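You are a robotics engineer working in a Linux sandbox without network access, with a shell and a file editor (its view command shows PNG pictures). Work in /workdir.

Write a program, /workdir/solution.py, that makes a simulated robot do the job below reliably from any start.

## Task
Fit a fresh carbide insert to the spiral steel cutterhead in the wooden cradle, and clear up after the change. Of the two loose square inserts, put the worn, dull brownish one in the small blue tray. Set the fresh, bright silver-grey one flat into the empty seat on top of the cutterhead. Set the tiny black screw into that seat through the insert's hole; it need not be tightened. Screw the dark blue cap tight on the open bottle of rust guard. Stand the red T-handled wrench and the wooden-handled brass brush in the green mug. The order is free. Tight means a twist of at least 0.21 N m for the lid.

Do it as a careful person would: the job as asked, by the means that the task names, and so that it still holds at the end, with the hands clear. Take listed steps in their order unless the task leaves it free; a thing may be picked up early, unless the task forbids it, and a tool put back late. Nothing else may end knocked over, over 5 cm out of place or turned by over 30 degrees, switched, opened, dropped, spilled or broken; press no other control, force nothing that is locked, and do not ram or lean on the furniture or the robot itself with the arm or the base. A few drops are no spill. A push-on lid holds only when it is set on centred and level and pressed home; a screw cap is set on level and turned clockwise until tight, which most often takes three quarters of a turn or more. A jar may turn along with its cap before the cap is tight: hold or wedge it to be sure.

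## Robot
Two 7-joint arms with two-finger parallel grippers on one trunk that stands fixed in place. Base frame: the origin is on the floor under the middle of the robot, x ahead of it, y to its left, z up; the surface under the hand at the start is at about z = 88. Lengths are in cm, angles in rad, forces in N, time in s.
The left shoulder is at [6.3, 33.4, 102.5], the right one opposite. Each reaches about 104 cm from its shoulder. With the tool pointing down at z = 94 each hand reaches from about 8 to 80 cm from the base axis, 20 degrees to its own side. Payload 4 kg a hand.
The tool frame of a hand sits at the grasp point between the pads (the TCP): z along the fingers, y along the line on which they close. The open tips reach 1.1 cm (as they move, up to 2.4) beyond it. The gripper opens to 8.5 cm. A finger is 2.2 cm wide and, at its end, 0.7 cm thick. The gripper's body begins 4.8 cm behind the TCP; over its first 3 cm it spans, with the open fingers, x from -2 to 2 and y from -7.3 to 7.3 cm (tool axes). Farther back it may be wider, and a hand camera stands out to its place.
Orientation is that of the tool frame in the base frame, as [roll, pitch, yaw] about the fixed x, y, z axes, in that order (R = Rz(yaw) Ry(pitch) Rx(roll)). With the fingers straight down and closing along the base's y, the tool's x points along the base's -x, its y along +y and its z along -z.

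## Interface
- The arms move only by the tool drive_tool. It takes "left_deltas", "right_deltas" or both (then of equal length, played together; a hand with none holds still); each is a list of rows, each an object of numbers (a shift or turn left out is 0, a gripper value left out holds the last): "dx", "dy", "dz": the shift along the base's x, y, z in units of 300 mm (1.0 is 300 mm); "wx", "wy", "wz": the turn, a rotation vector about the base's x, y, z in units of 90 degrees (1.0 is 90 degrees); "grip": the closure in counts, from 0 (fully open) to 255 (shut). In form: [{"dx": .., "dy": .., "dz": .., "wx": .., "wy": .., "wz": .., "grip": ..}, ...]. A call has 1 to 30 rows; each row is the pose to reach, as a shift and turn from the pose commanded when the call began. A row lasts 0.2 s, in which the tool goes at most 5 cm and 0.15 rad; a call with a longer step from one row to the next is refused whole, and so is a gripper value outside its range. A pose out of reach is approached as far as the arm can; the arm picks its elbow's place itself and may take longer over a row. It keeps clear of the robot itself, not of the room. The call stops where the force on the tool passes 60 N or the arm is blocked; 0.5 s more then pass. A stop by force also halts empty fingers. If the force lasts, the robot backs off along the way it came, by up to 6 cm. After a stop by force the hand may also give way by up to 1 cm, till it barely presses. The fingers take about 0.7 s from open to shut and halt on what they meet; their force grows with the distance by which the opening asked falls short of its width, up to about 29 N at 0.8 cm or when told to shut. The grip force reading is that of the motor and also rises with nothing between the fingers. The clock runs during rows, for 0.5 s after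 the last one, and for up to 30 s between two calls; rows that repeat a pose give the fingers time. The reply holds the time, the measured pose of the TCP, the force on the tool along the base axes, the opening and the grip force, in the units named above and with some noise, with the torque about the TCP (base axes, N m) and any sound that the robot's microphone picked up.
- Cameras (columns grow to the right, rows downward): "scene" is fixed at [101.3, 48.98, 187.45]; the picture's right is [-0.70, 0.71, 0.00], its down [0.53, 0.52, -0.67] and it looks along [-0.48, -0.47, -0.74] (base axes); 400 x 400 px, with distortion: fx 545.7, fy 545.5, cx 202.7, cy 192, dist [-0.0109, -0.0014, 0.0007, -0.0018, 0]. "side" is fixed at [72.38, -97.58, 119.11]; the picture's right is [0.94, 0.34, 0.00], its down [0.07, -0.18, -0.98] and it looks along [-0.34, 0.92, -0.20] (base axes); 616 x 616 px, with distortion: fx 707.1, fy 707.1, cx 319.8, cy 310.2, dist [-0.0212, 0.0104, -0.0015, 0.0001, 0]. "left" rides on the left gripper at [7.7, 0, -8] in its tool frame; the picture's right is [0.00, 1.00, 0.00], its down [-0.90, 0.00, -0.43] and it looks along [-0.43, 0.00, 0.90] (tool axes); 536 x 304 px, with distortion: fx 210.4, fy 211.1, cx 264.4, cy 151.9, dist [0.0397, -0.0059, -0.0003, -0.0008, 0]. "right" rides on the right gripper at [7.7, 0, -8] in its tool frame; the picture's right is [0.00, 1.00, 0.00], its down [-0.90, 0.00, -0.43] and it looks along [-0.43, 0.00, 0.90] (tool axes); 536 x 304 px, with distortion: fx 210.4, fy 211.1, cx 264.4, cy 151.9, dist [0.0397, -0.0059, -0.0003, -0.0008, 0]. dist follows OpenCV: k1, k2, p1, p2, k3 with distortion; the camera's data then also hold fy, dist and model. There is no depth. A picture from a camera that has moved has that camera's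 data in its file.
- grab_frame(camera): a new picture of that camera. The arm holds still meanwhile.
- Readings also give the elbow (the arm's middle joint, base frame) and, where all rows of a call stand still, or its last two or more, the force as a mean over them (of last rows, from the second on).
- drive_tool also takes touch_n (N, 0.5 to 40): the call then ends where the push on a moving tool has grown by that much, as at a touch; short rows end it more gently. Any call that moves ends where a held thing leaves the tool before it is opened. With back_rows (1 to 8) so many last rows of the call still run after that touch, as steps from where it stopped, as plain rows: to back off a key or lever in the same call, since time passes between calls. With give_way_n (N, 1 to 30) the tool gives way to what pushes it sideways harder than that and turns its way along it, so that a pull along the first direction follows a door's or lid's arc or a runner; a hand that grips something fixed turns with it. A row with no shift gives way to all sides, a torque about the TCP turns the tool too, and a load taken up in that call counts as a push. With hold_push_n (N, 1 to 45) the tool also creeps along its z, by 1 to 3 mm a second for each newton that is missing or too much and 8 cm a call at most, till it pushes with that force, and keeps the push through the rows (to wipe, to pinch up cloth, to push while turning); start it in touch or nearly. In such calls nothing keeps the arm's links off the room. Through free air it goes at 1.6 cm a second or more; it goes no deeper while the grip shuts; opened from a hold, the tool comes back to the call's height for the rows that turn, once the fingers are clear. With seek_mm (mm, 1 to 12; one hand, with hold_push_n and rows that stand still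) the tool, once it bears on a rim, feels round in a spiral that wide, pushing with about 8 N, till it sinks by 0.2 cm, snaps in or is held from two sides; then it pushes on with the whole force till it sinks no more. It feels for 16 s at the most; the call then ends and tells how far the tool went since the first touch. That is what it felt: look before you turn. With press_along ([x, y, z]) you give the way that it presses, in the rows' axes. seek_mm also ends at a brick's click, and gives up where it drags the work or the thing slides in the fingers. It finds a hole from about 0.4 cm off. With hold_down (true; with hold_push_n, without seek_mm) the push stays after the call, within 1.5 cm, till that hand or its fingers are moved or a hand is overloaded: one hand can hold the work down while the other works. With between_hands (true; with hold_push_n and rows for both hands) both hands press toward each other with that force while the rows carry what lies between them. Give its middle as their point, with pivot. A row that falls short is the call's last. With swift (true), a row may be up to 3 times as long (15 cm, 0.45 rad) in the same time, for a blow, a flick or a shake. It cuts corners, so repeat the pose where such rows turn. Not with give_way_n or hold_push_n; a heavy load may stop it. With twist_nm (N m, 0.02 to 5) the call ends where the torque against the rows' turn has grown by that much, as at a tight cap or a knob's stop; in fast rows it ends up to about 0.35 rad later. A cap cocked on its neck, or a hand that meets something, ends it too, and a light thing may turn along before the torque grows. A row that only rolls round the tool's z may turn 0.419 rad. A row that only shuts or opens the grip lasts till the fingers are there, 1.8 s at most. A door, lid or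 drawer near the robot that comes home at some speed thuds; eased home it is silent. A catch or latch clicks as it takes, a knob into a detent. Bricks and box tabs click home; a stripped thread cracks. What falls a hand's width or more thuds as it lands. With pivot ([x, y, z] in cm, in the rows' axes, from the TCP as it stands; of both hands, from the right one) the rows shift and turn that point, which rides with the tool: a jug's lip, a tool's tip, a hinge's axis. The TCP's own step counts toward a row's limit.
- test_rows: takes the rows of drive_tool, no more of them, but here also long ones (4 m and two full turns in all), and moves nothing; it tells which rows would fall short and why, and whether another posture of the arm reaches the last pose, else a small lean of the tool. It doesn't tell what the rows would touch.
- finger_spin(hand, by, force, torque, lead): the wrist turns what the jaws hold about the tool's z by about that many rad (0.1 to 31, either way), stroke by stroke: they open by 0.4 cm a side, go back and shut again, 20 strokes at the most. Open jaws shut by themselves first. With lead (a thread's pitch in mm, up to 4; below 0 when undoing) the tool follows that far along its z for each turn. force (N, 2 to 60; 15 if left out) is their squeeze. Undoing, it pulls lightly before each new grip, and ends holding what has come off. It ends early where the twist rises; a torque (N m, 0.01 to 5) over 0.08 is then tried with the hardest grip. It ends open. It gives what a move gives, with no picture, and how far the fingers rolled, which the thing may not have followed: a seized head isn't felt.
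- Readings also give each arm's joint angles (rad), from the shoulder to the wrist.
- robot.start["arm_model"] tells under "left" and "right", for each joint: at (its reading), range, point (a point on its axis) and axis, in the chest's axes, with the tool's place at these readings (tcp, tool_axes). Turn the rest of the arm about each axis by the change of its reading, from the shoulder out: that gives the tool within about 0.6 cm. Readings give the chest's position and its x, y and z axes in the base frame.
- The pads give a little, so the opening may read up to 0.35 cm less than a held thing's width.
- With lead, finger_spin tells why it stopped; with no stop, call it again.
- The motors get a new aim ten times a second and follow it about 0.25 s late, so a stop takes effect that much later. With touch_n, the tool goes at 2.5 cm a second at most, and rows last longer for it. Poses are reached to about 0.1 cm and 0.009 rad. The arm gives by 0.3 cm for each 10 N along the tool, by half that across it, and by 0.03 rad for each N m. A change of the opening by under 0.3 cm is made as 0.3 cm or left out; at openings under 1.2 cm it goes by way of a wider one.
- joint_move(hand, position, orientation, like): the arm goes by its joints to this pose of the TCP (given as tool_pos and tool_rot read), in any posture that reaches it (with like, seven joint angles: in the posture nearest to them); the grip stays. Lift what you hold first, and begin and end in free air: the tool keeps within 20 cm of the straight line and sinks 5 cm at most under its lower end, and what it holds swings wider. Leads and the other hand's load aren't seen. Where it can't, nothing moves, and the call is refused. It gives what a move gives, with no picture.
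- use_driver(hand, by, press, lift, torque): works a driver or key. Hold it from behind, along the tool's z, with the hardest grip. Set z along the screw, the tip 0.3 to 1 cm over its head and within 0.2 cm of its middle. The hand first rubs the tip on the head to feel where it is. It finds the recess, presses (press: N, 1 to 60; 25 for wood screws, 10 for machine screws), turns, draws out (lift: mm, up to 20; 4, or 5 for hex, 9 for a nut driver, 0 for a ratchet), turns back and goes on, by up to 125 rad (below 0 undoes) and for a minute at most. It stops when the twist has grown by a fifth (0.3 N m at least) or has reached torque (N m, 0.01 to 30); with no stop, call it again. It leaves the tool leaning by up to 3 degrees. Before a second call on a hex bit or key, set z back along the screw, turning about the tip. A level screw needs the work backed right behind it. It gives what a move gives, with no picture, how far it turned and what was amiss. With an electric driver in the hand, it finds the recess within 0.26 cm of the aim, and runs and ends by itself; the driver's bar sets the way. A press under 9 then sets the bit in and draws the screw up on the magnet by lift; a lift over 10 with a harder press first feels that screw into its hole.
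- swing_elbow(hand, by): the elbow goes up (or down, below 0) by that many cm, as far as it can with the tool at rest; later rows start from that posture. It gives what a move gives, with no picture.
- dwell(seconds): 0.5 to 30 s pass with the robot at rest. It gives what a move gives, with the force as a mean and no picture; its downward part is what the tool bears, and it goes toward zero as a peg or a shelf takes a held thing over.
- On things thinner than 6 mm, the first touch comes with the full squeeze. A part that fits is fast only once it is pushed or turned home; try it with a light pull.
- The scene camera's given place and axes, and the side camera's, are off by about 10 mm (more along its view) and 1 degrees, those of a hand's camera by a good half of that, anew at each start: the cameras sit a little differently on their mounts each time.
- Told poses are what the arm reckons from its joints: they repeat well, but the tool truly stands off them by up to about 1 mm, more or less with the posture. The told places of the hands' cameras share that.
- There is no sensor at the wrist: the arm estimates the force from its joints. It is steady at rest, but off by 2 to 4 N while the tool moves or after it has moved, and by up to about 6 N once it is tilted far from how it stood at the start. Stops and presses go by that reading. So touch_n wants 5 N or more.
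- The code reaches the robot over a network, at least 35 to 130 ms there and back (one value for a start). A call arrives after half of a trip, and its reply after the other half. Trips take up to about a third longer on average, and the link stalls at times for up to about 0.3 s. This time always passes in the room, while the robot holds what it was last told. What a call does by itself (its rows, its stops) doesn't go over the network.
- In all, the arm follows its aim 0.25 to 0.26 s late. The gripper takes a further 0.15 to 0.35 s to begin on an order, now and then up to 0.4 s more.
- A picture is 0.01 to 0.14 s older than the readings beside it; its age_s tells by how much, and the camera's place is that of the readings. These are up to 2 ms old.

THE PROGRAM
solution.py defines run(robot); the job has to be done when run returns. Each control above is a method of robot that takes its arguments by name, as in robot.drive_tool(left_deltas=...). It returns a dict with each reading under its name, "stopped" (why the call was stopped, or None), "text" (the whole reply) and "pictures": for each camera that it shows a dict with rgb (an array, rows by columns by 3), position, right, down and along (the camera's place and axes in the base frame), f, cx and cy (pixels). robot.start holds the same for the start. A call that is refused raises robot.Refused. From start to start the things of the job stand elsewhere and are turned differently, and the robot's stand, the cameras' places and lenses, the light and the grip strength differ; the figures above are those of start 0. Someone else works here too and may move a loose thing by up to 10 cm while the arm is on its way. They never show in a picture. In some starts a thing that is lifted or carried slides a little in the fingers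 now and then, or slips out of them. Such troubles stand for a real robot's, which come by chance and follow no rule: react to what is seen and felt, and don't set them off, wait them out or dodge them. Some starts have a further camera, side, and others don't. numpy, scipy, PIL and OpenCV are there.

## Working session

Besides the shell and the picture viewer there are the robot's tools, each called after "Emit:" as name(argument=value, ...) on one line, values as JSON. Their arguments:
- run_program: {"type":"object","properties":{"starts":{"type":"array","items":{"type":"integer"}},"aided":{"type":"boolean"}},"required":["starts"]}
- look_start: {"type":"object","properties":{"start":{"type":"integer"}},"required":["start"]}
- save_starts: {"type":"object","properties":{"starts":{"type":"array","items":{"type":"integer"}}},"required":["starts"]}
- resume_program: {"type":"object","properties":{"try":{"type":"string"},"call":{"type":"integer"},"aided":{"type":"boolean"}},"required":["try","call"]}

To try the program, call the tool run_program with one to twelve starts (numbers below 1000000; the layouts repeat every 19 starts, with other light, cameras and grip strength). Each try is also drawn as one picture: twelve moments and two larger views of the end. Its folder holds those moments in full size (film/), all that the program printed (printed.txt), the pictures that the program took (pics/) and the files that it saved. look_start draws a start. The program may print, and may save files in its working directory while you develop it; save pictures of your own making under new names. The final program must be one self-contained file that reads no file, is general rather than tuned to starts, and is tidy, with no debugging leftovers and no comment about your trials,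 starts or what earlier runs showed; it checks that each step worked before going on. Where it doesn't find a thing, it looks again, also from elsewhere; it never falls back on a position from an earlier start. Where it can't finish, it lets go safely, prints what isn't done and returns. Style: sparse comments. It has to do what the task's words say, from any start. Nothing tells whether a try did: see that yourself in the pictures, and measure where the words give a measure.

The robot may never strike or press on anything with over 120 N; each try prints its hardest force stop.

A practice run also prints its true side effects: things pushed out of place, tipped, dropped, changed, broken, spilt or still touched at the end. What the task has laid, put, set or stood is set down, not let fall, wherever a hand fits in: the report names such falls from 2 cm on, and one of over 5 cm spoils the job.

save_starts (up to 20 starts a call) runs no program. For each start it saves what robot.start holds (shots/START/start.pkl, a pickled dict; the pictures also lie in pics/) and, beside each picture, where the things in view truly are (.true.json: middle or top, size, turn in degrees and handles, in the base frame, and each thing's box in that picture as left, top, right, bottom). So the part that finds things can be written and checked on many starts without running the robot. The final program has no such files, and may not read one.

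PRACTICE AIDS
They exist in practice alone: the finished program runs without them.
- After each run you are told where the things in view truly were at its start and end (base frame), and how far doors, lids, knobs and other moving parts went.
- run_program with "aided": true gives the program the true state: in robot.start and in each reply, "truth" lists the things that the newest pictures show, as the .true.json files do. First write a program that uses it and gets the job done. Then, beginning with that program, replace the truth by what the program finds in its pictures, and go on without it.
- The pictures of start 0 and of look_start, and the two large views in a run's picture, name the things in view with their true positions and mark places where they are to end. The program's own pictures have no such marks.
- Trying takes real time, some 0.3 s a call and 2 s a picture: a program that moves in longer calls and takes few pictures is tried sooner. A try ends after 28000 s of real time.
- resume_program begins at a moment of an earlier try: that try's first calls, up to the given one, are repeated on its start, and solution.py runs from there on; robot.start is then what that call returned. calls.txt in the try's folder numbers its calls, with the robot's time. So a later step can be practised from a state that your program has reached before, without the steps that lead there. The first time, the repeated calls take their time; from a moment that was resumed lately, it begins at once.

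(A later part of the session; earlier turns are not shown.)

```bash
cd /workdir; cat src/a_core.py src/b_room.py src/c_arm.py
```

```text
"""Fit the insert and its screw, cap the bottle and put the tools away. Lengths in cm, angles in rad."""
import math
from collections import namedtuple
from contextlib import suppress
from copy import copy
from functools import cached_property, partial
from itertools import product

import cv2
import numpy as np
from scipy.ndimage import distance_transform_edt, gaussian_filter1d, map_coordinates
from scipy.spatial.transform import Rotation

PI = math.pi
UP = np.array([0.0, 0.0, 1.0])
DOWN = np.diag([1.0, -1.0, -1.0])
WIDE = 8.53
BENCH = 88.0
CLUTTER = BENCH + 4.2

INSERT_SIDE, INSERT_THICK = 1.5, 0.25
SCREW_WIDE, SCREW_TALL, SHANK = 1.0, 0.77, 0.44
SEAT_HIGH = 7.23
CAP_WIDE, CAP_TALL = 3.0, 1.6
BOTTLE_WIDE, BOTTLE_TALL = 5.8, 16.3
MUG_WIDE, MUG_TALL, MUG_FLOOR = 7.8, 9.5, 0.7
TRAY_HALF, TRAY_TALL = (4.25, 3.0), 1.6

Spot = namedtuple("Spot", "p yaw score pitch roll", defaults=(0.0,) * 4)


class Trouble(Exception):
    """A step did not work out."""


def best(options):
    return max(options, key=lambda option: option[0])


def ranked(options):
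    return sorted(options, key=lambda option: -option[0])


def norm(v):
    return float(np.linalg.norm(v))


def unit(v):
    return np.asarray(v, float) / max(norm(v), 1e-9)


def apart(a, b):
    return math.hypot(a[0] - b[0], a[1] - b[1])


def turn(vector):
    return cv2.Rodrigues(np.asarray(vector, float))[0]


def turn_vector(matrix):
    return Rotation.from_matrix(matrix).as_rotvec()


def heading(angle):
    return np.stack([np.cos(angle), np.sin(angle), np.zeros_like(angle)], -1)


def bearing(v):
    return math.atan2(v[1], v[0])


def wrap(angle, period=2 * PI):
    return (angle + period / 2) % period - period / 2


def around(count):
    return np.arange(count) * 2 * PI / count


def at_height(p, z):
    return np.array([p[0], p[1], z], float)


def attitude(yaw, lean=0.0):
    """Tool pointing down with its camera toward yaw, its fingers swung that way by lean."""
    return turn(UP * yaw) @ turn([0, -lean, 0]) @ DOWN


def raised(pose, by):
    return pose[0] + UP * by, pose[1]


def backed(pose, by):
    return pose[0] - pose[1][:, 2] * by, pose[1]


def compose(a, b):
    return a[0] + a[1] @ b[0], a[1] @ b[1]


def invert(pose):
    return -pose[1].T @ pose[0], pose[1].T


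def moved(points, pose):
    return points @ pose[1].T + pose[0]


def frame_of(spot):
    return spot.p, turn(UP * spot.yaw) @ turn([0, spot.pitch, 0]) @ turn([spot.roll, 0, 0])


def spot_at(frame, score=0.0):
    roll, pitch, yaw = Rotation.from_matrix(frame[1]).as_euler("xyz")
    return Spot(frame[0], yaw, score, pitch, roll)


def sweep(a, b, pace=4.0):
    """Poses on the straight way from a to b."""
    swing = turn_vector(b[1] @ a[1].T)
    count = max(1, math.ceil(max(norm(b[0] - a[0]) / pace, norm(swing) / 0.13)))
    return [(a[0] + (b[0] - a[0]) * f, turn(swing * f) @ a[1]) for f in np.arange(1, count + 1) / count]


class Chain:
    """Kinematics of one arm."""

    def __init__(self, start, side):
        model = start["arm_model"][side]
        axes, origin = np.array(start["chest axes"], float).T, np.array(start["chest position"], float)
        self.zero = np.array(model["at"], float)
        self.low, self.high = np.array(model["range"], float).T
        self.points = np.array(model["point"]) @ axes.T + origin
        self.axes = np.array([unit(a) for a in np.array(model["axis"]) @ axes.T])
        self.tcp = axes @ model["tcp"] + origin
        self.tool = Rotation.from_matrix(axes @ np.array(model["tool_axes"]).T).as_matrix()
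        tip, self.upright, points, upright_axes = self.forward(np.zeros(7))
        self.shoulder = np.array([*points[0, :2], points[1, 2]])
        self.upper, self.fore = points[3, 2] - points[1, 2], points[5, 2] - points[3, 2]
        self.hand = tip[2] - points[5, 2]
        self.signs = np.sign(upright_axes[:, 1] + upright_axes[:, 2])

    def forward(self, q):
        R, t = np.eye(3), np.zeros(3)
        points, axes = np.empty((7, 3)), np.empty((7, 3))
        for i in range(7):
            points[i], axes[i] = R @ self.points[i] + t, R @ self.axes[i]
            R = R @ turn(self.axes[i] * (q[i] - self.zero[i]))
            t = points[i] - R @ self.points[i]
        return R @ self.tcp + t, R @ self.tool, points, axes

    def slack(self, q):
        return float(min(np.minimum(q - self.low, self.high - q).min(), q[3] - 0.2))

    def wrist(self, pose):
        return pose[0] - self.hand * pose[1][:, 2]

    def posture(self, pose):
        """Joint angles with the elbow up and the elbow's place, or None out of reach."""
        reach = self.wrist(pose) - self.shoulder
        bend = (reach @ reach - self.upper ** 2 - self.fore ** 2) / (2 * self.upper * self.fore)
        if abs(bend) >= 1:
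            return None
        elbow, swing = math.acos(bend), bearing(reach)
        lift = math.atan2(norm(reach[:2]), reach[2]) - math.atan2(
            self.fore * math.sin(elbow), self.upper + self.fore * bend)
        W = (turn(UP * swing) @ turn([0, lift + elbow, 0])).T @ pose[1] @ self.upright.T
        roll, pitch, spin = math.atan2(W[1, 2], W[0, 2]), math.acos(np.clip(W[2, 2], -1, 1)), math.atan2(W[2, 1], -W[2, 0])
        if abs(roll) > 0.6 * PI:
            roll, pitch, spin = wrap(roll + PI), -pitch, wrap(spin + PI)
        place = self.shoulder + self.upper * (heading(swing) * math.sin(lift) + UP * math.cos(lift))
        return np.array([swing, lift, 0, elbow, roll, pitch, spin]) * self.signs, place

    def comfort(self, pose):
        found = self.posture(pose)
        return -1.0 if found is None else self.slack(found[0])

    def follow(self, q, poses):
        """Joint angles at the end of a path, the least slack on the way and the elbow's places."""
        least, elbows = PI, []
        for p, R in poses:
            for _ in range(6):
                tip, tool, points, axes = self.forward(q)
                miss = np.r_[(p - tip) / 30, cv2.Rodrigues(R @ tool.T)[0].ravel()]
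                if norm(miss) < 0.004:
                    break
                J = np.vstack([np.cross(axes, tip - points).T / 30, axes.T])
                q = q + J.T @ np.linalg.solve(J @ J.T + 1e-3 * np.eye(6), miss)
            least = min(least, self.slack(q), 0.5 - 40 * norm(miss))
            elbows.append(points[3])
            if least < -0.15:
                break
        return q, least, elbows

    def glide(self, a, b, pace):
        """Poses from a to b with all joints turning evenly, or None out of reach."""
        ends = self.posture(a), self.posture(b)
        if ends[0] is None or ends[1] is None:
            return None
        (q0, _), (q1, _) = ends
        drift = a[0] - self.forward(q0)[0], b[0] - self.forward(q1)[0]
        count = max(1, math.ceil(max(norm(b[0] - a[0]) / pace, np.abs(q1 - q0).max() / 0.13)))
        while True:
            poses = [(p + drift[0] * (1 - f) + drift[1] * f, R)
                     for f in np.arange(1, count + 1) / count for p, R, *_ in [self.forward(q0 + (q1 - q0) * f)]]
            excess = max(max(norm(p - p0) / (1.15 * pace), norm(R - R0) / 0.2) for (p0, R0), (p, R) in zip([a] + poses, poses))
            if excess <= 1:
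                return poses
            count = math.ceil(count * min(excess, 2.0))


def fingertip(width):
    """How far the tips reach beyond the TCP at this opening."""
    return math.sqrt(5.75 ** 2 - (width / 2 - 0.57) ** 2) - 3.36


def hand_balls(width):
    """The gripper as balls (x, y, z, radius) in the tool frame; the first FINGER_BALLS are its fingers."""
    h, tip = width / 2, fingertip(width)
    knuckle, joint = np.array([h + 2.55, tip - 5.1]), np.array([5.55 + 0.16 * h, -6.4 - 0.55 * h])
    finger = [(0.6, h + 0.35, tip - 0.5, 0.5), (0.6, h + 0.4, tip - 1.3, 0.5), (0.5, h + 0.6, tip - 2.2, 0.65),
              (0.55, h + 0.75, tip - 3.2, 0.8), (0.55, h + 1.3, tip - 4.2, 0.85), (1.3, h + 0.7, tip - 4.6, 0.7)]
    finger += [(0.55, *(knuckle + (joint - knuckle) * f), 0.75) for f in (0, 0.33, 0.67, 1)]
    finger += [(1.2, h / 2 + 1, -5.5, 0.85)]
    balls = [(x * sx, y * sy, z, r) for x, y, z, r in finger for sx in (1, -1) for sy in (1, -1)]
    balls += [(0, 2.2, -7.3, 2.6), (0, -2.2, -7.3, 2.6), (0, 0, -10.5, 4.0), (7.7, 0, -10.2, 2.3), (5, 0, -11.5, 1.6),
              (-4.3, 1, -9.3, 1.8), (-4.3, -1, -9.3, 1.8), (-4.3, 0, -11, 2.2), (6.8, 2.6, -15.3, 2.5),
              (6.8, -2.6, -15.3, 2.5)] + [(0, 0, -z, 4.8) for z in (15, 19, 23, 27, 31)]
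    return np.array(balls)


FINGER_BALLS = 44
NOTHING = np.zeros((0, 4))


def placed(balls, pose):
    return np.c_[moved(balls[:, :3], pose), balls[:, 3]]


def block(centre, yaw, half, top, corner=0.0, wall=None):
    """Distance to an upright prism with round corners, hollow if it has a wall."""
    axes = turn(UP * yaw)[:, :2]

    def distance(points):
        d = np.abs((points - centre) @ axes) - half + corner
        side = np.linalg.norm(np.maximum(d, 0), axis=-1) + np.minimum(d.max(-1), 0) - corner
        if wall:
            side = np.abs(side + wall / 2) - wall / 2
        over = points[..., 2] - top
        return np.hypot(np.maximum(side, 0), np.maximum(over, 0)) + np.minimum(np.maximum(side, over), 0)
    return distance


def post(centre, radius, top, wall=None):
    return block(centre, 0.0, (radius, radius), top, radius, wall)


def bar(a, b, radius):
    def distance(points):
        f = np.clip((points - a) @ (b - a) / ((b - a) @ (b - a)), 0, 1)
        return np.linalg.norm(points - a - f[..., None] * (b - a), axis=-1) - radius
    return distance


def shapes_of(name, spot):
    p, along = spot.p, heading(spot.yaw)
    if name == "bottle":
        return [post(p, BOTTLE_WIDE / 2, BENCH + 12.5), post(p, 2.2, BENCH + 14), post(p, CAP_WIDE / 2, p[2] + 0.5)]
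    if name == "mug":
        return [post(p, MUG_WIDE / 2, p[2], 0.45), block(p + along * 5.8, spot.yaw, (1.9, 0.7), p[2] - 0.8)]
    if name == "tray":
        return [block(p, spot.yaw, TRAY_HALF, p[2], 0.3, 0.4)]
    if name == "cap":
        return [post(p, CAP_WIDE / 2, p[2])]
    if name in ("worn", "fresh"):
        return [block(p, spot.yaw, (INSERT_SIDE / 2,) * 2, p[2] + 0.4)]
    if name == "screw":
        return [post(p, 0.7, BENCH + SCREW_WIDE)]
    if name in RODS:
        return [cloud(placed(RODS[name], frame_of(spot)))]
    if name == "seat":
        yaw = spot.yaw + HELIX + PI / 2
        core, axis = p - UP * 2.95, heading(yaw)
        ends = [core + axis * s * 10.3 for s in (1, -1)]
        return [bar(core - axis * 7.3, core + axis * 7.3, 3.3), bar(*ends, 2.0), bar(core - axis * 13, core + axis * 13, 0.9),
                block(p, yaw, (14, 4.2), BENCH + 1.2), *(block(end, yaw, (1.0, 4.2), BENCH + 4.6) for end in ends)]
    return []


HELIX = math.radians(18)
SYMMETRY = {"worn": PI / 2, "fresh": PI / 2, "screw": 1e-6, "cap": 1e-6, "bottle": 1e-6, "tray": PI,
            "seat": 2 * PI, "mug": 2 * PI, "wrench": 2 * PI, "brush": 2 * PI}

# A long tool's frame sits at the end that goes into the mug, with x along it.
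SHAFT_SLOPE = 0.062
RODS = {
    "wrench": np.array([(x, 0, (x - 11) * SHAFT_SLOPE, 0.3) for x in np.arange(0.3, 10, 0.8)]
                       + [(11, y, 0, 1.0) for y in np.arange(-3.2, 3.3, 0.8)]),
    "brush": np.array([(x, 0, z, 0.55) for x in np.arange(0.5, 19.6, 1.0) for z in (-0.35, 0.35)]
                      + [(x, 1.5, z, 0.55) for x in np.arange(0.6, 7, 1.0) for z in (-0.3, 0.3)]),
}
# The ways in which it can rest on the bench: the height and the roll of that frame.
RESTS = {"wrench": [(0.97, 0.0)], "brush": [(0.9, 0.0), (0.9, PI), (0.55, PI / 2)]}
# The screw's frame sits on top of its head, with z along it; these are its height and pitch as it rests.
ON_FOOT, ON_SIDE, ON_HEAD = (SCREW_TALL, 0.0), (0.47, 1.23), (0.0, PI)


def cloud(balls):
    def distance(points):
        return (np.linalg.norm(points[..., None, :] - balls[:, :3], axis=-1) - balls[:, 3]).min(-1)
    return distance


class Arm:
    """Motion of one arm and its gripper."""

    def __init__(self, cell, side):
        self.cell, self.side, self.sign = cell, side, 1 if side == "left" else -1
        self.chain = Chain(cell.state, side)
        self.held = self.grasp = self.other = self.wood = None
        first = cell.state["pictures"][side]
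        axes = Rotation.from_matrix(np.array([first["right"], first["down"], first["along"]], float).T).as_matrix()
        self.mount = compose(invert(self.pose), (np.array(first["position"], float), axes))

    def read(self, name):
        return np.array(self.cell.state[f"{self.side}_{name}"], float)

    @property
    def pose(self):
        return self.read("tool_pos"), Rotation.from_euler("xyz", self.read("tool_rot")).as_matrix()

    @property
    def opening(self):
        return float(self.read("opening"))

    @property
    def squeeze(self):
        return float(self.read("finger_force"))

    @property
    def load(self):
        return placed(RODS[self.held.name], self.grasp) if self.held and self.held.name in RODS else NOTHING

    def look(self):
        return View(self.cell.call("grab_frame", camera=self.side)["pictures"][self.side], self)

    def calibrate(self, views):
        """Learn the colour of the bench, and the camera's true place from how it sees the open fingers."""
        shades = np.vstack([view.shades()[:190:3, 150:390:3].reshape(-1, 3) for view in views])
        self.wood = np.median(shades[shades[:, 0] > np.median(shades[:, 0]) - 0.15], 0)
        own = copy(views[0])
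        brightest = np.max([view.rgb.mean(2) for view in views if abs(view.opening - own.opening) < 0.2], 0).astype(np.float32)
        (own.position, own.axes), own.paints, own.free = self.mount, {"dark": -brightest / 100}, np.ones_like(brightest)
        edges = [("dark", edge) for edge in finger_edges(own.opening)]
        frame, _ = snap([own], edges[:6], (np.zeros(3), np.eye(3)), (1, 1, 1, 0, 0, 0), (24, 20, 16, 10, 6, 4))
        frame, share = snap([own], edges, frame, (3, 3, 3, 0.05, 0.05, 0.05), (3, 2, 1.5, 1.5, 1.5))
        if share > 0.7:
            self.mount = compose(invert(frame), self.mount)
        for view in views:
            view.adopt(self.mount, self.wood)

    def eye_pose(self, eye, R):
        """The tool pose that puts the camera at eye."""
        return np.asarray(eye, float) - R @ self.mount[0], R

    def play(self, poses, width=None, **options):
        """Drive through poses; returns why the arm stopped, or None."""
        p0, R0 = self.pose
        for first in range(0, len(poses), 30):
            part = poses[first:first + 30]
            rows = [dict(zip(("dx", "dy", "dz", "wx", "wy", "wz"),
                             np.r_[(p - p0) / 30, turn_vector(R @ R0.T) / (PI / 2)].tolist())) for p, R in part]
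            if width is not None:
                for row in rows:
                    row["grip"] = float(np.clip(255 * (1 - width / WIDE), 0, 255))
            reply = self.cell.call("drive_tool", **{f"{self.side}_deltas": rows}, **options)
            if reply["stopped"] or "out of reach" in reply["text"]:
                return reply["stopped"] or "out of reach"
            p0, R0 = part[-1]
        return None

    def grip(self, width, rows=1, **options):
        self.play([self.pose] * rows, width, **options)

    def line(self, goal, pace=4.0, **options):
        """Go straight to goal; a stop on the way is trouble."""
        for _ in range(3):
            stop = self.play(sweep(self.pose, goal, pace) + [goal], **options)
            if not stop:
                return
            if "held thing" not in stop:
                break
            if self.held:
                self.cell.check_load(self)
        raise Trouble(f"{self.side} arm: {stop}")

    def feel(self, shift, pace=0.1, force=6.0):
        """Shift the tool until it touches; returns whether it did."""
        p, R = self.pose
        stop = self.play(sweep((p, R), (p + shift, R), pace), touch_n=force)
        if stop and "reach" in stop:
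            raise Trouble(f"{self.side} arm: {stop}")
        return bool(stop)

    def settle(self, goal, within=0.06):
        """Come to goal closely; very short moves are not made, so each correction goes by way of a hop."""
        self.line(goal, 1.0)
        for _ in range(4):
            there = apart(self.pose[0], goal[0]) < within and abs(self.pose[0][2] - goal[0][2]) < 2 * within
            if there or norm(self.read("ft_force")) > 9:
                break
            self.play([raised(goal, 0.3)] * 2 + [goal] * 2)

    def balls(self, poses, elbows, width, load):
        """For each pose, the balls of the hand, the forearm and the load."""
        hand = hand_balls(width)
        shares = np.array([0.2, 0.4, 0.6, 0.8, 1.0])[:, None]
        return np.array([np.vstack([
            placed(hand, pose), np.c_[self.chain.wrist(pose) * (1 - shares) + elbow * shares, np.full(5, 5.0)],
            placed(load, pose)]) for pose, elbow in zip(poses, elbows)])

    def body(self, laden=True):
        elbow, shares = self.read("elbow"), np.linspace(0, 0.8, 5)[:, None]
        upper = np.c_[self.chain.shoulder * (1 - shares) + elbow * shares, np.full(5, 6.0)]
        balls = self.balls([self.pose], [elbow], self.opening, self.load if laden else NOTHING)[0]
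        return np.vstack([balls[:FINGER_BALLS:2] + [0, 0, 0, 0.5], balls[FINGER_BALLS:], upper])

    def room(self, poses, elbows, width, load, skip=(), company=True):
        """For each pose, the least distance to the things on the bench and to the other arm."""
        balls = self.balls(poses, elbows, width, load)
        gaps = self.cell.distance(balls[..., :3], skip) - balls[..., 3]
        bulk = slice(FINGER_BALLS, balls.shape[1] - len(load))
        gaps[:, bulk] = np.minimum(gaps[:, bulk], 3 * (balls[:, bulk, 2] - balls[:, bulk, 3] - CLUTTER + 1.0))
        if company:
            gaps = np.minimum(gaps, cloud(self.other.body())(balls[..., :3]) - balls[..., 3] - 1.0)
        return gaps.min(1)

    def ease(self, poses, width, load=NOTHING, skip=(), want=1.5, company=False):
        """How well the arm can stand at these poses: 1 with room to spare, below 0 if it cannot."""
        found = [self.chain.posture(pose) for pose in poses]
        if any(posture is None for posture in found):
            return -9.0
        slack = min(self.chain.slack(q) for q, _ in found)
        if slack < 0.05:
            return slack - 5.0
        room = self.room(poses, [elbow for _, elbow in found], width, load, skip, company).min()
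        return min((slack - 0.05) / 0.4, room / want, 1.0) + 0.05 * min(slack, 1.0)

    def outlook(self, pose, point, skip):
        """How clear the camera's line of sight to a point is at this pose: 1 with room to spare, 0 if screened."""
        line = point + (compose(pose, self.mount)[0] - point) * np.linspace(0.1, 1, 40)[:, None]
        return float(ramp(self.cell.distance(line, skip).min(), 0.25, 0.9))

    def lifted(self, pose, z):
        """The pose at least as high as z, drawn toward the shoulder as far as the reach asks."""
        p, R = at_height(pose[0], max(z, pose[0][2])), pose[1]
        inward = unit(at_height(self.chain.shoulder - self.chain.wrist(pose), 0))
        limit = min(self.chain.upper + self.chain.fore - 2.5, max(norm(self.chain.wrist(pose) - self.chain.shoulder), 68))
        for _ in range(40):
            if norm(self.chain.wrist((p, R)) - self.chain.shoulder) <= limit + 0.01 or p[2] == pose[0][2]:
                break
            p = p + inward
        return p, R

    def route(self, q, start, goal, pace, skip):
        """The lowest path with room to spare, else the best one; returns its merit, poses and last joint angles."""
        choice = (-99.0, [], q)
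        hand = np.vstack([hand_balls(self.opening)[:FINGER_BALLS], self.load])
        ends = [self.room([pose], [self.chain.shoulder + UP * 40], self.opening, self.load, skip)[0] for pose in (start, goal)]
        for z in (BENCH + 8, BENCH + 14, BENCH + 18, BENCH + 23, BENCH + 29, BENCH + 36, BENCH + 43):
            top, over = self.lifted(start, z), self.lifted(goal, z)
            rise = [pose for a, b in self.stairs(start, top) for pose in sweep(a, b, 0.7 * pace)]
            fall = [pose for b, a in self.stairs(goal, over)[::-1] for pose in sweep(a, b, 0.7 * pace)]
            across = self.chain.glide(top, over, pace) or sweep(top, over, pace)
            path = rise + across + fall
            end, slack, elbows = self.chain.follow(q, path)
            if len(elbows) < len(path):
                continue
            wanted = np.r_[np.full(len(rise), min(0.8, ends[0] - 0.4)), np.full(len(across), 2.5),
                           np.full(len(fall), min(0.8, ends[1] - 0.4))]
            for pose, end_room in zip((start, goal), ends):
                gone = np.array([norm(p - pose[0]) + 8 * norm(R - pose[1]) for p, R in path])
                wanted = np.minimum(wanted, min(1.0, end_room - 0.4) + 0.15 * gone)
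            spare = (self.room(path, elbows, self.opening, self.load, skip) - wanted).min()
            lowest = min((lambda b: (b[:, 2] - b[:, 3]).min())(placed(hand, pose)) for pose in across)
            merit = min(spare, 20 * (slack - 0.03), lowest - CLUTTER - 0.3)
            if merit > choice[0]:
                choice = merit, path, end
            if merit >= 0:
                break
        return choice

    @staticmethod
    def stairs(low, high):
        """Legs from a pose to its lifted one, straight up at first."""
        climb = high[0][2] - low[0][2]
        if climb < 0.01:
            return []
        if apart(low[0], high[0]) < 0.01 or climb < 3:
            return [(low, high)]
        return [(low, raised(low, 2.5)), (raised(low, 2.5), high)]

    def leap(self, pose):
        """Go by the joints into the tidy posture; returns whether the robot agreed."""
        found = self.chain.posture(pose)
        try:
            return found is not None and not self.cell.call(
                "joint_move", hand=self.side, position=pose[0].tolist(), like=found[0].tolist(),
                orientation=Rotation.from_matrix(pose[1]).as_euler("xyz").tolist())["stopped"]
        except Trouble:
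            return False

    def tidy(self, q, pose):
        found = self.chain.posture(pose)
        return found is not None and abs(q[2]) < 0.8 and abs(q[6] - found[0][6]) < 1.6

    def reset(self, pace=4.0):
        """Rise to free air and take the tidy posture there."""
        home = at_height(self.chain.shoulder + heading(self.sign * 0.2) * 38, BENCH + 36), attitude(self.sign * 0.2)
        top = self.lifted(self.pose, BENCH + 34)
        self.play([pose for a, b in self.stairs(self.pose, top) for pose in sweep(a, b, pace)] or [top])
        if not self.leap(home):
            self.play(self.route(self.read("joint angles"), self.pose, home, pace, ())[1] or [self.pose])
            self.leap(home)

    def can_go(self, goal):
        return self.route(self.read("joint angles"), self.pose, goal, 4.0, ())[0] > -0.3

    def go(self, goal, pace=4.0, skip=()):
        """Travel to goal clear of everything known."""
        fresh = False
        for _ in range(5):
            merit, path, q = self.route(self.read("joint angles"), self.pose, goal, pace, skip)
            untidy = not self.held and not self.other.held and not self.tidy(q, goal)
            if (merit < -0.3 or untidy) and not fresh:
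                self.reset(pace)
                fresh = True
                continue
            if merit < -1.0:
                break
            stop = self.play(path + [goal])
            if not stop:
                if norm(self.pose[0] - goal[0]) > 0.3:
                    self.line(goal)
                return
            if "held thing" in stop:
                if self.held:
                    self.cell.check_load(self)
            elif fresh or "reach" not in stop:
                raise Trouble(f"{self.side} arm: {stop}")
        raise Trouble(f"the {self.side} arm finds no way there")

    def make_way(self):
        if not self.held:
            self.park()

    def park(self):
        goal = at_height(self.chain.shoulder + heading(self.sign * 0.8) * 34, BENCH + 34), attitude(self.sign * 0.8)
        if norm(self.pose[0] - goal[0]) > 2:
            self.go(goal)
```

```bash
cd /workdir; cat src/f_cell.py; cat tools/dev.py; cat src/x_dev.py
```

```text
class Cell:
    """The robot and what it knows of the bench."""

    def __init__(self, robot):
        self.robot, self.state = robot, dict(robot.start)
        self.arms = right, left = Arm(self, "right"), Arm(self, "left")
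        right.other, left.other = left, right
        self.spots, self.last, self.stood, self.surveys = {}, {}, {}, 0
        self.shapes = {"robot": [post(np.array([-6.0, 0, 0]), 4.0, 250),
                                 *(post(arm.chain.shoulder, 6.0, arm.chain.shoulder[2] + 5) for arm in self.arms)]}

    def call(self, name, **arguments):
        try:
            reply = getattr(self.robot, name)(**arguments)
        except self.robot.Refused as refusal:
            raise Trouble(f"{name} was refused: {refusal}") from refusal
        if "time_s" in reply:
            self.state.update(reply)
        return reply

    def note(self, name, spot):
        self.spots[name], self.shapes[name] = spot, shapes_of(name, spot)
        return spot

    def lose(self, name, frame):
        """Forget a thing's place but for where to look for it first."""
        self.spots.pop(name, None)
        self.last[name] = moved(RODS[name][:, :3].mean(0), frame) if name in RODS else frame[0]

    def distance(self, points, skip=(), only=None):
        names = [name for name in self.shapes if name not in skip and (only is None or name in only)]
        return np.min([shape(points) for name in names for shape in self.shapes[name]], axis=0)

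    def bodies(self, names):
        return [body for name in names for body in bodies_of(name, frame_of(self.spots[name]))]

    def sweep_bench(self, arm, shift):
        views = []
        arm.other.park()
        for i, (x, y) in enumerate(((36, 48), (60, 38), (36, 26), (62, 16), (36, 4), (60, -4))):
            if i % 3 == 0:
                arm.grip(2.3 if i else WIDE)
            eye = np.array([x, y * arm.sign, BENCH + 33]) + shift
            arm.go(arm.eye_pose(eye, attitude(-arm.sign * PI / 2, 0.44)))
            views.append(arm.look())
        if arm.wood is None:
            arm.calibrate(views)
        return views

    def survey(self, names):
        """Look over the whole bench, each time from other places."""
        shift = np.array([(0, 0, 0), (-10, 5, 0), (-5, -6, -2)][self.surveys % 3])
        self.surveys += 1
        views = [view for arm in self.arms[::-1] for view in self.sweep_bench(arm, shift)]
        for name in names:
            self.locate(name, views, WHOLE_BENCH, 12)
        if "clutter" not in self.shapes:
            loose = self.bodies(name for name in self.spots if name != "seat")
            self.shapes["clutter"] = [carve([view.without(loose) for view in views], self.shapes.get("seat", self.shapes["robot"]))]

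    def locate(self, name, views, window, count, props=(0.0,)):
        """Note where the views show a thing in this window of the bench; None if they do not."""
        others = [other for other in self.spots if other != name]
        if name in SPECKS:
            views = [view.without(self.bodies(other for other in others if other not in SPECKS)) for view in views]
        found = [(merit, spot) for merit, spot in sightings(name, views, window, count, props)
                 if self.distance(spot.p - UP * 0.1, only=("robot", *others)) > 0]
        if not found:
            return None
        spot = best(found)[1]
        return self.note(name, spot._replace(yaw=handle_yaw(views, spot)) if name == "mug" else spot)

    def glance(self, arm):
        """A view with what the hands hold and what stands in the mug screened off."""
        held = [bodies_of(each.held.name, compose(each.pose, each.grasp), 0.1)
                for each in self.arms if each.held]
        return arm.look().without(sum(held + [bodies_of(name, frame, 0.4) for name, frame in self.stood.items()], []))

    def sight(self, name, arm):
        """See from where the arm stands whether a thing is still in its place or near it."""
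        views, known = [self.glance(arm)], self.find(name)
        if name == "screw":
            options = [(screw_fit(views, [known]), 0.72)]
        elif name in SPECKS:
            options = [(recognise(views, known.p, [name])[1], LEAST_SHARE[name]), (fitted(name, views, known), 0.8)]
        else:
            options = [(fitted(name, views, known), LEAST_SHARE[name])]
        for spot, least in options:
            if spot.score > least and apart(spot.p, known.p) < 1.2:
                return self.note(name, spot)
        spot = None if name in RODS else self.locate(name, views, (known.p[:2], (12, 12)), 4)
        if spot is None:
            self.lose(name, frame_of(known))
        return spot

    def look_at(self, point, far, arm=None, unlike=(), ways=()):
        """Aim a camera at point from this far, unlike some views or along one of some ways; returns its arm."""
        options, own = [], [name for name in self.shapes if self.distance(point, only=(name,)) < 0.3]
        for each in [arm] if arm else [each for each in self.arms if not each.held]:
            here = each.pose
            for yaw, lean in product(around(12), (-0.4, 0.15, 0.45, 0.8, 1.15)):
                R = attitude(yaw, lean)
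                gaze = R @ each.mount[1] @ unit([0, -0.15, 1])
                pose = each.eye_pose(point - gaze * far, R)
                cost = norm(pose[0] - here[0]) / 150 + norm(turn_vector(R @ here[1].T)) / 12
                cost += min((0.7 - gaze @ way for way in ways), default=0.2 * abs(lean - 0.3))
                cost += 0.8 * (1 - each.outlook(pose, point, own))
                cost += sum(max(0.0, 0.6 - norm(unit(point - view.position) - gaze)) for view in unlike)
                ease = each.ease([pose], each.opening, each.load, want=4.0, company=bool(each.other.held))
                options.append((min(ease, 1.0) - cost, each, pose))
        options = ranked(option for option in options if option[0] > -1.5)[:8]
        if not options:
            raise Trouble("no way to look there")
        arm = options[0][1]
        arm.other.make_way()
        poses = [pose for _, each, pose in options if each is arm]
        arm.go(next((pose for pose in poses if arm.can_go(pose)), poses[0]))
        return arm

    def find(self, name):
        """Where a thing is; one that is lost is looked for round its last place, then all over the bench."""
        if name in self.last and name not in self.spots:
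            views, place = [], at_height(self.last[name], BENCH + TOPS[name] / 2)
            half, props = (24, (0.0, 1.2, 3.0, 5.5)) if name in RODS else (16, (0.0,))
            for far in (30, 26, 34):
                views.append(self.glance(self.look_at(place, far + TOPS[name] / 2, unlike=views)))
                if len(views) > 1 + (name in RODS) and self.locate(name, views, (place[:2], (half, half)), 5, props):
                    break
        for _ in range(2):
            if name not in self.spots and not any(arm.held for arm in self.arms):
                self.survey([name])
        if name not in self.spots:
            raise Trouble(f"the {name} is nowhere to be seen")
        return self.spots[name]

    def inspect_screw(self):
        """See from three sides where the screw is and how it rests."""
        for first in around(12)[:4]:
            known, arm, views = self.find("screw"), None, []
            for way in heading(first + PI / 2 + around(3)):
                arm = self.look_at(known.p, 17, arm, views, [1.5 * way])
                views.append(self.glance(arm).without(self.bodies(name for name in self.spots if name not in SPECKS)))
            rests = [(ON_FOOT, 0.0), (ON_HEAD, 0.0), *product([ON_SIDE], around(48))]
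            spot = screw_fit(views, [Spot(at_height(known.p, BENCH + high), yaw, pitch=pitch) for (high, pitch), yaw in rests])
            if spot.score > 0.72:
                return self.note("screw", spot)
            self.lose("screw", frame_of(known))
        raise Trouble("the screw cannot be made out")

    def measure_load(self, arm, views=()):
        """See where the held thing sits in the fingers; returns the share of its outline made out."""
        name, frame, views = arm.held.name, compose(arm.pose, arm.grasp), [arm.look(), *views]
        if name == "screw":
            spot = screw_fit(views, [spot_at(frame)], 0.6)
            frame, share = frame_of(spot), spot.score
        elif name in RODS:
            frame, share = snap(views, looks_of(name)[1], frame, (1.5, 0.1, 0.5, 0, 0.2, 0), (12, 8, 5, 3, 2))
        else:
            frame, share = snap(views, looks_of(name)[1], frame, (0.3, 0.02, 0, 0, 0, 0), (5, 3, 2, 1.5))
        if share > (0.5 if name in RODS else 0.7):
            arm.grasp = compose(invert(arm.pose), frame)
        return share

    def check_load(self, arm):
        """The loss of the held thing is trouble."""
        name = arm.held.name
        felt = arm.opening > 0.25 and (name not in SPECKS or arm.squeeze > 0.6)
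        if not (felt or name in SPECKS and arm.opening > 0.86 and self.measure_load(arm) > 0.78):
            self.lose(name, compose(arm.pose, arm.grasp))
            arm.held = None
            raise Trouble(f"the {name} slipped out")

    def confirm(self, name, arm, spot, within):
        """See that a thing rests where it was set; returns its spot."""
        view = arm.look()
        seen = fitted(name, [view], spot)
        if not (screw_seated(view, spot) if name == "screw" else seen.score > 0.45 and apart(seen.p, spot.p) < within):
            self.last[name] = spot.p
            raise Trouble(f"the {name} is not where it was set")
        return seen

    def confirm_standing(self, name, arm):
        """See from two sides that a tool stands in the mug, and note the room it takes."""
        mug = self.find("mug")
        views = [each.look() for each in self.arms]
        self.shapes[name] = [post(mug.p, 5.0, BENCH + (12.5 if name == "wrench" else 21))]
        for attempt in range(3):
            if attempt:
                views.append(self.look_at(mug.p, 30, unlike=views).look())
            frame, share = standing(name, views, mug)
            if share > 0.65:
                self.stood[name], self.shapes[name] = frame, [cloud(placed(RODS[name], frame))]
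                return
        del self.shapes[name]
        self.last[name] = mug.p
        raise Trouble(f"the {name} does not stand in the mug")
import sys,pickle,glob,os,time
import numpy as np,cv2
np.set_printoptions(precision=3,suppress=True,linewidth=220)
for f in sorted(glob.glob('/workdir/src/[a-w]_*.py')):
    exec(compile(open(f).read(),f,'exec'))
def mkview(d):
    v=View.__new__(View); v.__dict__.update(d)
    if isinstance(v.rgb,bytes): v.rgb=cv2.imdecode(np.frombuffer(v.rgb,np.uint8),1)
    return v
def load(run):
    out,truth=pickle.load(open(f'/workdir/runs/{run}/views.pkl','rb'))
    V=[mkview(d) for d in out]
    for v in V:
        if getattr(v,'wood',0) is None:
            w=[u for u in V if u.side==v.side and u.wood is not None]
            if w: v.adopt(compose(invert(w[0].tool),(w[0].position,w[0].axes)),w[0].wood)
    return V,truth
def save(name,ims,cols=None,rgb=True):
    if not isinstance(ims,list): ims=[ims]
    ims=[np.dstack([i]*3) if i.ndim==2 else i for i in ims]
    ims=[np.clip(i,0,255).astype(np.uint8) for i in ims]
    cols=cols or len(ims)
    H=max(i.shape[0] for i in ims);W=max(i.shape[1] for i in ims)
    ims=[cv2.copyMakeBorder(i,0,H-i.shape[0],0,W-i.shape[1],0) for i in ims]
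    while len(ims)%cols: ims.append(np.zeros_like(ims[0]))
    o=np.vstack([np.hstack(ims[i:i+cols]) for i in range(0,len(ims),cols)])
    cv2.imwrite(f'/workdir/view/{name}.png',o[:,:,::-1] if rgb else o)
def zoom(i,s): return cv2.resize(i,None,fx=s,fy=s,interpolation=cv2.INTER_CUBIC)
def label(i,t,y=12):
    i=np.ascontiguousarray(i); cv2.putText(i,str(t),(2,y),0,0.42,(255,255,0),1); return i
RUNS=['018_start0']+[f'019_start{i}' for i in range(1,7)]+[f'020_start{i}' for i in (5,6,7,8,9,17)]+[f'022_start{i}' for i in (10,11,12)]+[f'025_start{i}' for i in (13,14,15,16,18,23,24,29)]
from scipy.optimize import least_squares
TN={'worn':'worn carbide insert','fresh':'carbide insert','screw':'insert screw','tray':'insert tray','seat':'top insert seat_top','cap':'lid','bottle':'rust guard bottle','mug':'mug','wrench':'star wrench','brush':'brass brush'}
_src=open('/workdir/src/y_truth.py').read(); exec(_src[:_src.index('def digest')])
def wood_of(V):
    px=np.vstack([v.shades()[:190:3,150:390:3].reshape(-1,3) for v in V])
    return np.median(px[px[:,0]>np.median(px[:,0])-0.15],0)
def loadc(run):
    M=pickle.load(open('/workdir/tools/mounts.pkl','rb')); V,T=load(run)
    W={s:wood_of([v for v in V[:12] if v.side==s]) for s in ('left','right')}
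    last={}
    for v in V:
        v.adopt(M[run,v.side] if (run,v.side) in M else compose(invert(v.tool),(v.position,v.axes)),W[v.side])
        if not hasattr(v,'screens'): v.screens=hand_screens(v.opening,v.tool)
    return V,T
def crop(v,p,half=1.6,n=96,img=None):
    a=np.linspace(-half,half,n);X,Y=np.meshgrid(a,a,indexing='ij')
    uv=v.project(np.dstack([p[0]-X,p[1]-Y,0*X+p[2]])).astype(np.float32)
    return cv2.remap(v.rgb if img is None else img,uv[...,0],uv[...,1],cv2.INTER_CUBIC)
def inview(v,p,m=8):
    u=v.project(p); return m<u[0]<536-m and m<u[1]<304-m
class FakeRobot:
    class Refused(Exception): pass
    def __init__(s,n):
        s.start=pickle.load(open(f'/workdir/shots/{n%19}/start.pkl','rb'))
def offline(run,index):
    V,T=load(run); job=Job(FakeRobot(int(run.split('start')[1])))
    for v in V:
        if v.wood is None: v.wood=V[13].wood
    for k,x in V[13].spots.items(): job.note(k,Spot(*x))
    loose=job.bodies(n for n in job.spots if n!='seat')
    job.shapes['clutter']=[carve([v.without(loose) for v in V[:12]],job.shapes['seat'])]
    for k in list(job.spots): del job.spots[k],job.shapes[k]
    for k,x in V[index].spots.items(): job.note(k,Spot(*x))
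    return job,V
# ---- dev overlay: logging and picture collection
import pickle,time,traceback
LOG=open('log.txt','w')
def log(*a):
    print(*[np.round(x,2) if isinstance(x,(float,np.ndarray)) else x for x in a],file=LOG,flush=True)
DEV=dict(n=0,truth={},views=[],tag='start',cell=None)
TN={'worn':'worn carbide insert','fresh':'carbide insert','screw':'insert screw','tray':'insert tray','seat':'top insert seat_top','cap':'lid','bottle':'rust guard bottle','mug':'mug','wrench':'star wrench','brush':'brass brush'}
def note_truth(r):
    new={}
    for t in r.get('truth') or []:
        k=t['name']+('_top' if 'top' in t else '')
        if t['name'] in ('bench dog','bench chisel'): k+='%d,%d'%(round(t['centre'][0]/3),round(t['centre'][1]/3))
        new[k]=t
        o=DEV['truth'].get(k)
        if o and 'centre' in t and norm(np.subtract(o['centre'],t['centre']))>0.25 and (DEV['cell'] is None or TN.get(DEV.get('cur'))!=k):
            log('   !! moved',k,o['centre'],'->',t['centre'],'yaw',o['yaw'],t['yaw'],'tilt',t['tilt'])
    DEV['truth'].update(new); return new
_call=Cell.call
def call(self,name,**a):
    DEV['cell']=self
    try: r=_call(self,name,**a)
    except Trouble as e:
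        log('   REFUSED',name,e); raise
    DEV['n']+=1
    DEV['new']=note_truth(r)
    if name=='finger_spin' and not DEV.get('keys'): DEV['keys']=1; log('   keys',[k for k in r if not k.startswith(('left','right'))])
    if 'time_s' in r:
        odd=[l[:200] for l in r['text'].split('\n') if l.strip() and (not l.startswith(('left','right','chest','time_s')) or 'reach' in l)]
        odd=[o.replace("; the commanded pose now lies on the row's line, as far along as the tool got",'').replace('the force on the tool changed by as much as was asked','touch') for o in odd]
        if odd and name!='grab_frame': log('   #',DEV['n'],name,r['time_s'],odd)
    return r
Cell.call=call
_look=Arm.look
def look(self):
    v=_look(self)
    import inspect
    fr=[f.function for f in inspect.stack()[1:7] if f.function not in('g','<listcomp>','glance')]
    d={k:x for k,x in v.__dict__.items() if k not in('paints','free')}
    d['rgb']=cv2.imencode('.png',v.rgb)[1].tobytes()
    d.update(side=self.side,tag=fr[0]+' '+str(DEV.get('what')),calls=fr,truth=dict(DEV['truth']),seen=list(DEV['new']),n=DEV['n'],held=self.held.name if self.held else None,cur=DEV.get('cur'),grasp=self.grasp,spots={k:tuple(x) for k,x in self.cell.spots.items()},index=len(DEV['views']))
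    DEV['views'].append(d)
    return v
Arm.look=look
def st(a,tag):
    log(' ',tag,a.side,'#%d'%DEV['n'],'t',a.cell.state['time_s'],a.pose[0],'F',a.read('ft_force'),'open',a.opening,a.squeeze)
def tell(name):
    t=DEV['truth'].get(TN[name],{}); return {k:t[k] for k in ('centre','yaw','tilt','foot_top_z') if k in t}
def wrap_log(cls,fn,after=None):
    f=getattr(cls,fn)
    def g(self,*a,**k):
        t=time.process_time()
        try: r=f(self,*a,**k)
        except Trouble as e:
            log('  TROUBLE in',fn,e); raise
        if after: after(self,r,a,time.process_time()-t)
        return r
    setattr(cls,fn,g)
def step_log(fn,nm=None):
    f=getattr(Job,fn)
    def g(self,*a):
        DEV['cur']=nm or a[0]; log('== step',DEV['cur'],'#%d'%DEV['n'],'t',self.state['time_s'])
        r=f(self,*a); log('   result',DEV['cur'],tell(DEV['cur'])); return r
    setattr(Job,fn,g)
step_log('close_bottle','cap');step_log('discard_worn','worn');step_log('seat_insert','fresh');step_log('seat_screw','screw');step_log('stand')
def split_attitude(R):
    axis = np.cross(-UP, R[:, 2])
    swing = unit(axis) * math.atan2(norm(axis), -R[2, 2])
    return swing, bearing((turn(-swing) @ R)[:, 0])
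def desc(pose):
    s,y=split_attitude(pose[1]); return f'{np.round(pose[0],1)} yaw {math.degrees(y):.0f} lean {math.degrees(norm(s)):.0f}'
wrap_log(Job,'approach',lambda s,r,a,t:log('  plan',r.name,r.arm.side,float(r.score),r.direct,desc(r.pose),'cpu',t))
wrap_log(Job,'take',lambda s,r,a,t:st(r,'took'))
wrap_log(Job,'relay_spot',lambda s,r,a,t:log('  relay',r.p,math.degrees(r.yaw),'cpu',t))
wrap_log(Job,'steady_bottle',lambda s,r,a,t:(log('  hold',desc(r)),st(a[0],'holding')))
wrap_log(Job,'squeeze_lightly',lambda s,r,a,t:st(a[0],'squeezed'))
wrap_log(Arm,'feel',lambda s,r,a,t:st(s,f'feel {r}'))
wrap_log(Arm,'reset',lambda s,r,a,t:log('  reset',s.side,s.read('joint angles')))
_grip=Arm.grip
def grip(self,width,rows=1,**k):
    _grip(self,width,rows,**k)
    if rows==4 and (width<1.7 and DEV.get('cur')!='screw' or width<1.2): log('    squeeze',width,self.opening,self.squeeze,self.pose[0][2])
Arm.grip=grip
_route=Arm.route
def route(self,q,start,goal,*a):
    r=_route(self,q,start,goal,*a)
    if r[0]<0: log('  route merit',self.side,float(r[0]),desc(start),'->',desc(goal))
    return r
Arm.route=route
def true_spot(name,T=None):
    T=T or DEV['truth']
    t=T.get(TN[name])
    if name=='mug' and t is None:
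        t=T['mug_top']; return Spot(at_height(t['top'],BENCH+MUG_TALL),math.radians(t['yaw']))
    if t is None: return None
    c=np.array(t.get('centre',t.get('top')),float); y=math.radians(t['yaw'])
    if name in('worn','fresh'): return Spot(at_height(c,BENCH+INSERT_THICK) if c[2]<88.2 else c+UP*0.12,y)
    if name=='seat': return Spot(at_height(c+[0.04,0,0],BENCH+SEAT_HIGH),y+PI/2)
    if name=='mug':
        return Spot(at_height(c-heading(y)*1.87,BENCH+MUG_TALL),y)
    if name=='wrench': return Spot(at_height(c+heading(y+PI/2)*6,BENCH+0.97),y-PI/2)
    if name=='brush': return Spot(at_height(c+heading(y)*10-heading(y+PI/2)*0.75,BENCH+0.9),y+PI,0,0,PI)
    return Spot(at_height(c,t['foot_top_z'][1]),y)
def err(name,spot):
    try: t=true_spot(name)
    except Exception: t=None
    if spot is None: return 'NONE'+(' true %s'%tell(name) if t else '')
    if name in RODS and t:
        tr=DEV['truth'][TN[name]]; d=moved(np.array([6,0,-0.05] if name=='wrench' else [10,0.75,0]),frame_of(spot))-tr['centre']
        return f"score {spot.score:.2f} at {np.round(spot.p,1)} ypr {np.degrees(spot[1:2]+spot[3:]).round()} err {np.round(d,2)} {math.degrees(wrap(spot.yaw-t.yaw,PI)):.0f} tilt {tr['tilt']} z {tr['foot_top_z']}"+(' BIG' if norm(d)>0.5 else '')
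    e=f'score {spot.score:.2f} at {np.round(spot.p[:2],1)} yaw {math.degrees(spot.yaw):.0f}'
    if t: e+=f' err {np.round((spot.p-t.p)[:2],2)} {math.degrees(wrap(spot.yaw-t.yaw,SYMMETRY[name])):.0f}'+(' BIG' if apart(spot.p,t.p)>0.45 else '')
    return e
def tagged(fn,pick):
    f=getattr(Cell,fn)
    def g(self,*a,**k):
        DEV['what']=pick(a); return f(self,*a,**k)
    setattr(Cell,fn,g)
wrap_log(Cell,'inspect_screw',lambda s,r,a,t:log('  inspect',r.p,'score',r.score,'pitch',r.pitch,'yaw',math.degrees(r.yaw),tell('screw'),'cpu',t))
for fn in ('sight','find','confirm','confirm_standing'): tagged(fn,lambda a:a[0])
tagged('measure_load',lambda a:a[0].held.name)
wrap_log(Cell,'sight',lambda s,r,a,t:log('  sight',a[0],'v%d'%(len(DEV['views'])-1),err(a[0],r)))
wrap_log(Cell,'locate',lambda s,r,a,t:log('  locate',a[0],len(a[1]),err(a[0],r),'cpu',t))
wrap_log(Cell,'confirm'); wrap_log(Cell,'confirm_standing'); wrap_log(Cell,'find')
_snap=snap
def snap(*a):
    r=_snap(*a); DEV['snap']=r; return r
def load_log(s,r,a,t):
    arm=a[0]; n=arm.held.name; tr=DEV['truth'].get(TN[n]); e=''
    if tr and TN[n] in DEV['new']:
        c=arm.pose[1].T@(np.array(tr['centre'])-arm.pose[0]); m=arm.grasp[0]+arm.grasp[1]@({'wrench':[6,0,0],'brush':[10,0.75,0]}.get(n,[0,0,-TOPS[n]/2]))
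        e=f"err {np.round(m-c,2)} tilt {tr['tilt']}"
    log('  load',n,'v%d'%(len(DEV['views'])-1),'share',float(r),arm.grasp[0],'pitch',math.degrees(math.asin(arm.grasp[1][2,0])),e,'open',arm.opening,arm.squeeze)
wrap_log(Cell,'measure_load',load_log)
_confirm=Cell.confirm
def confirm(self,name,arm,spot,within):
    try: return _confirm(self,name,arm,spot,within)
    finally: log('  confirm',name,'v%d'%(len(DEV['views'])-1),'share',DEV['snap'][1],'off',(DEV['snap'][0][0]-spot.p)[:2],*(['seat off',(DEV['snap'][0][0]-self.spots['seat'].p)[:2],tell(name)] if name in('fresh','screw') else []))
Cell.confirm=confirm
_standing=standing
def standing(*a):
    r=_standing(*a); log('  standing',a[0],float(r[1]),'foot',r[0][0]-a[2].p,'lean',math.degrees(math.acos(r[0][1][2,0]))); return r
wrap_log(Arm,'calibrate',lambda s,r,a,t:log('  calibrated',s.side,DEV['snap'][1],'wood',s.wood))
_run=run
def run(robot):
    note_truth(robot.start)
    try: _run(robot)
    except Exception:
        log(traceback.format_exc()); print(traceback.format_exc()[-600:])
    finally:
        log('end #',DEV['n'],'t',DEV['cell'].state['time_s'],'cpu',time.process_time(),'views',len(DEV['views']))
        pickle.dump((DEV['views'],DEV['truth']),open('views.pkl','wb'))
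```

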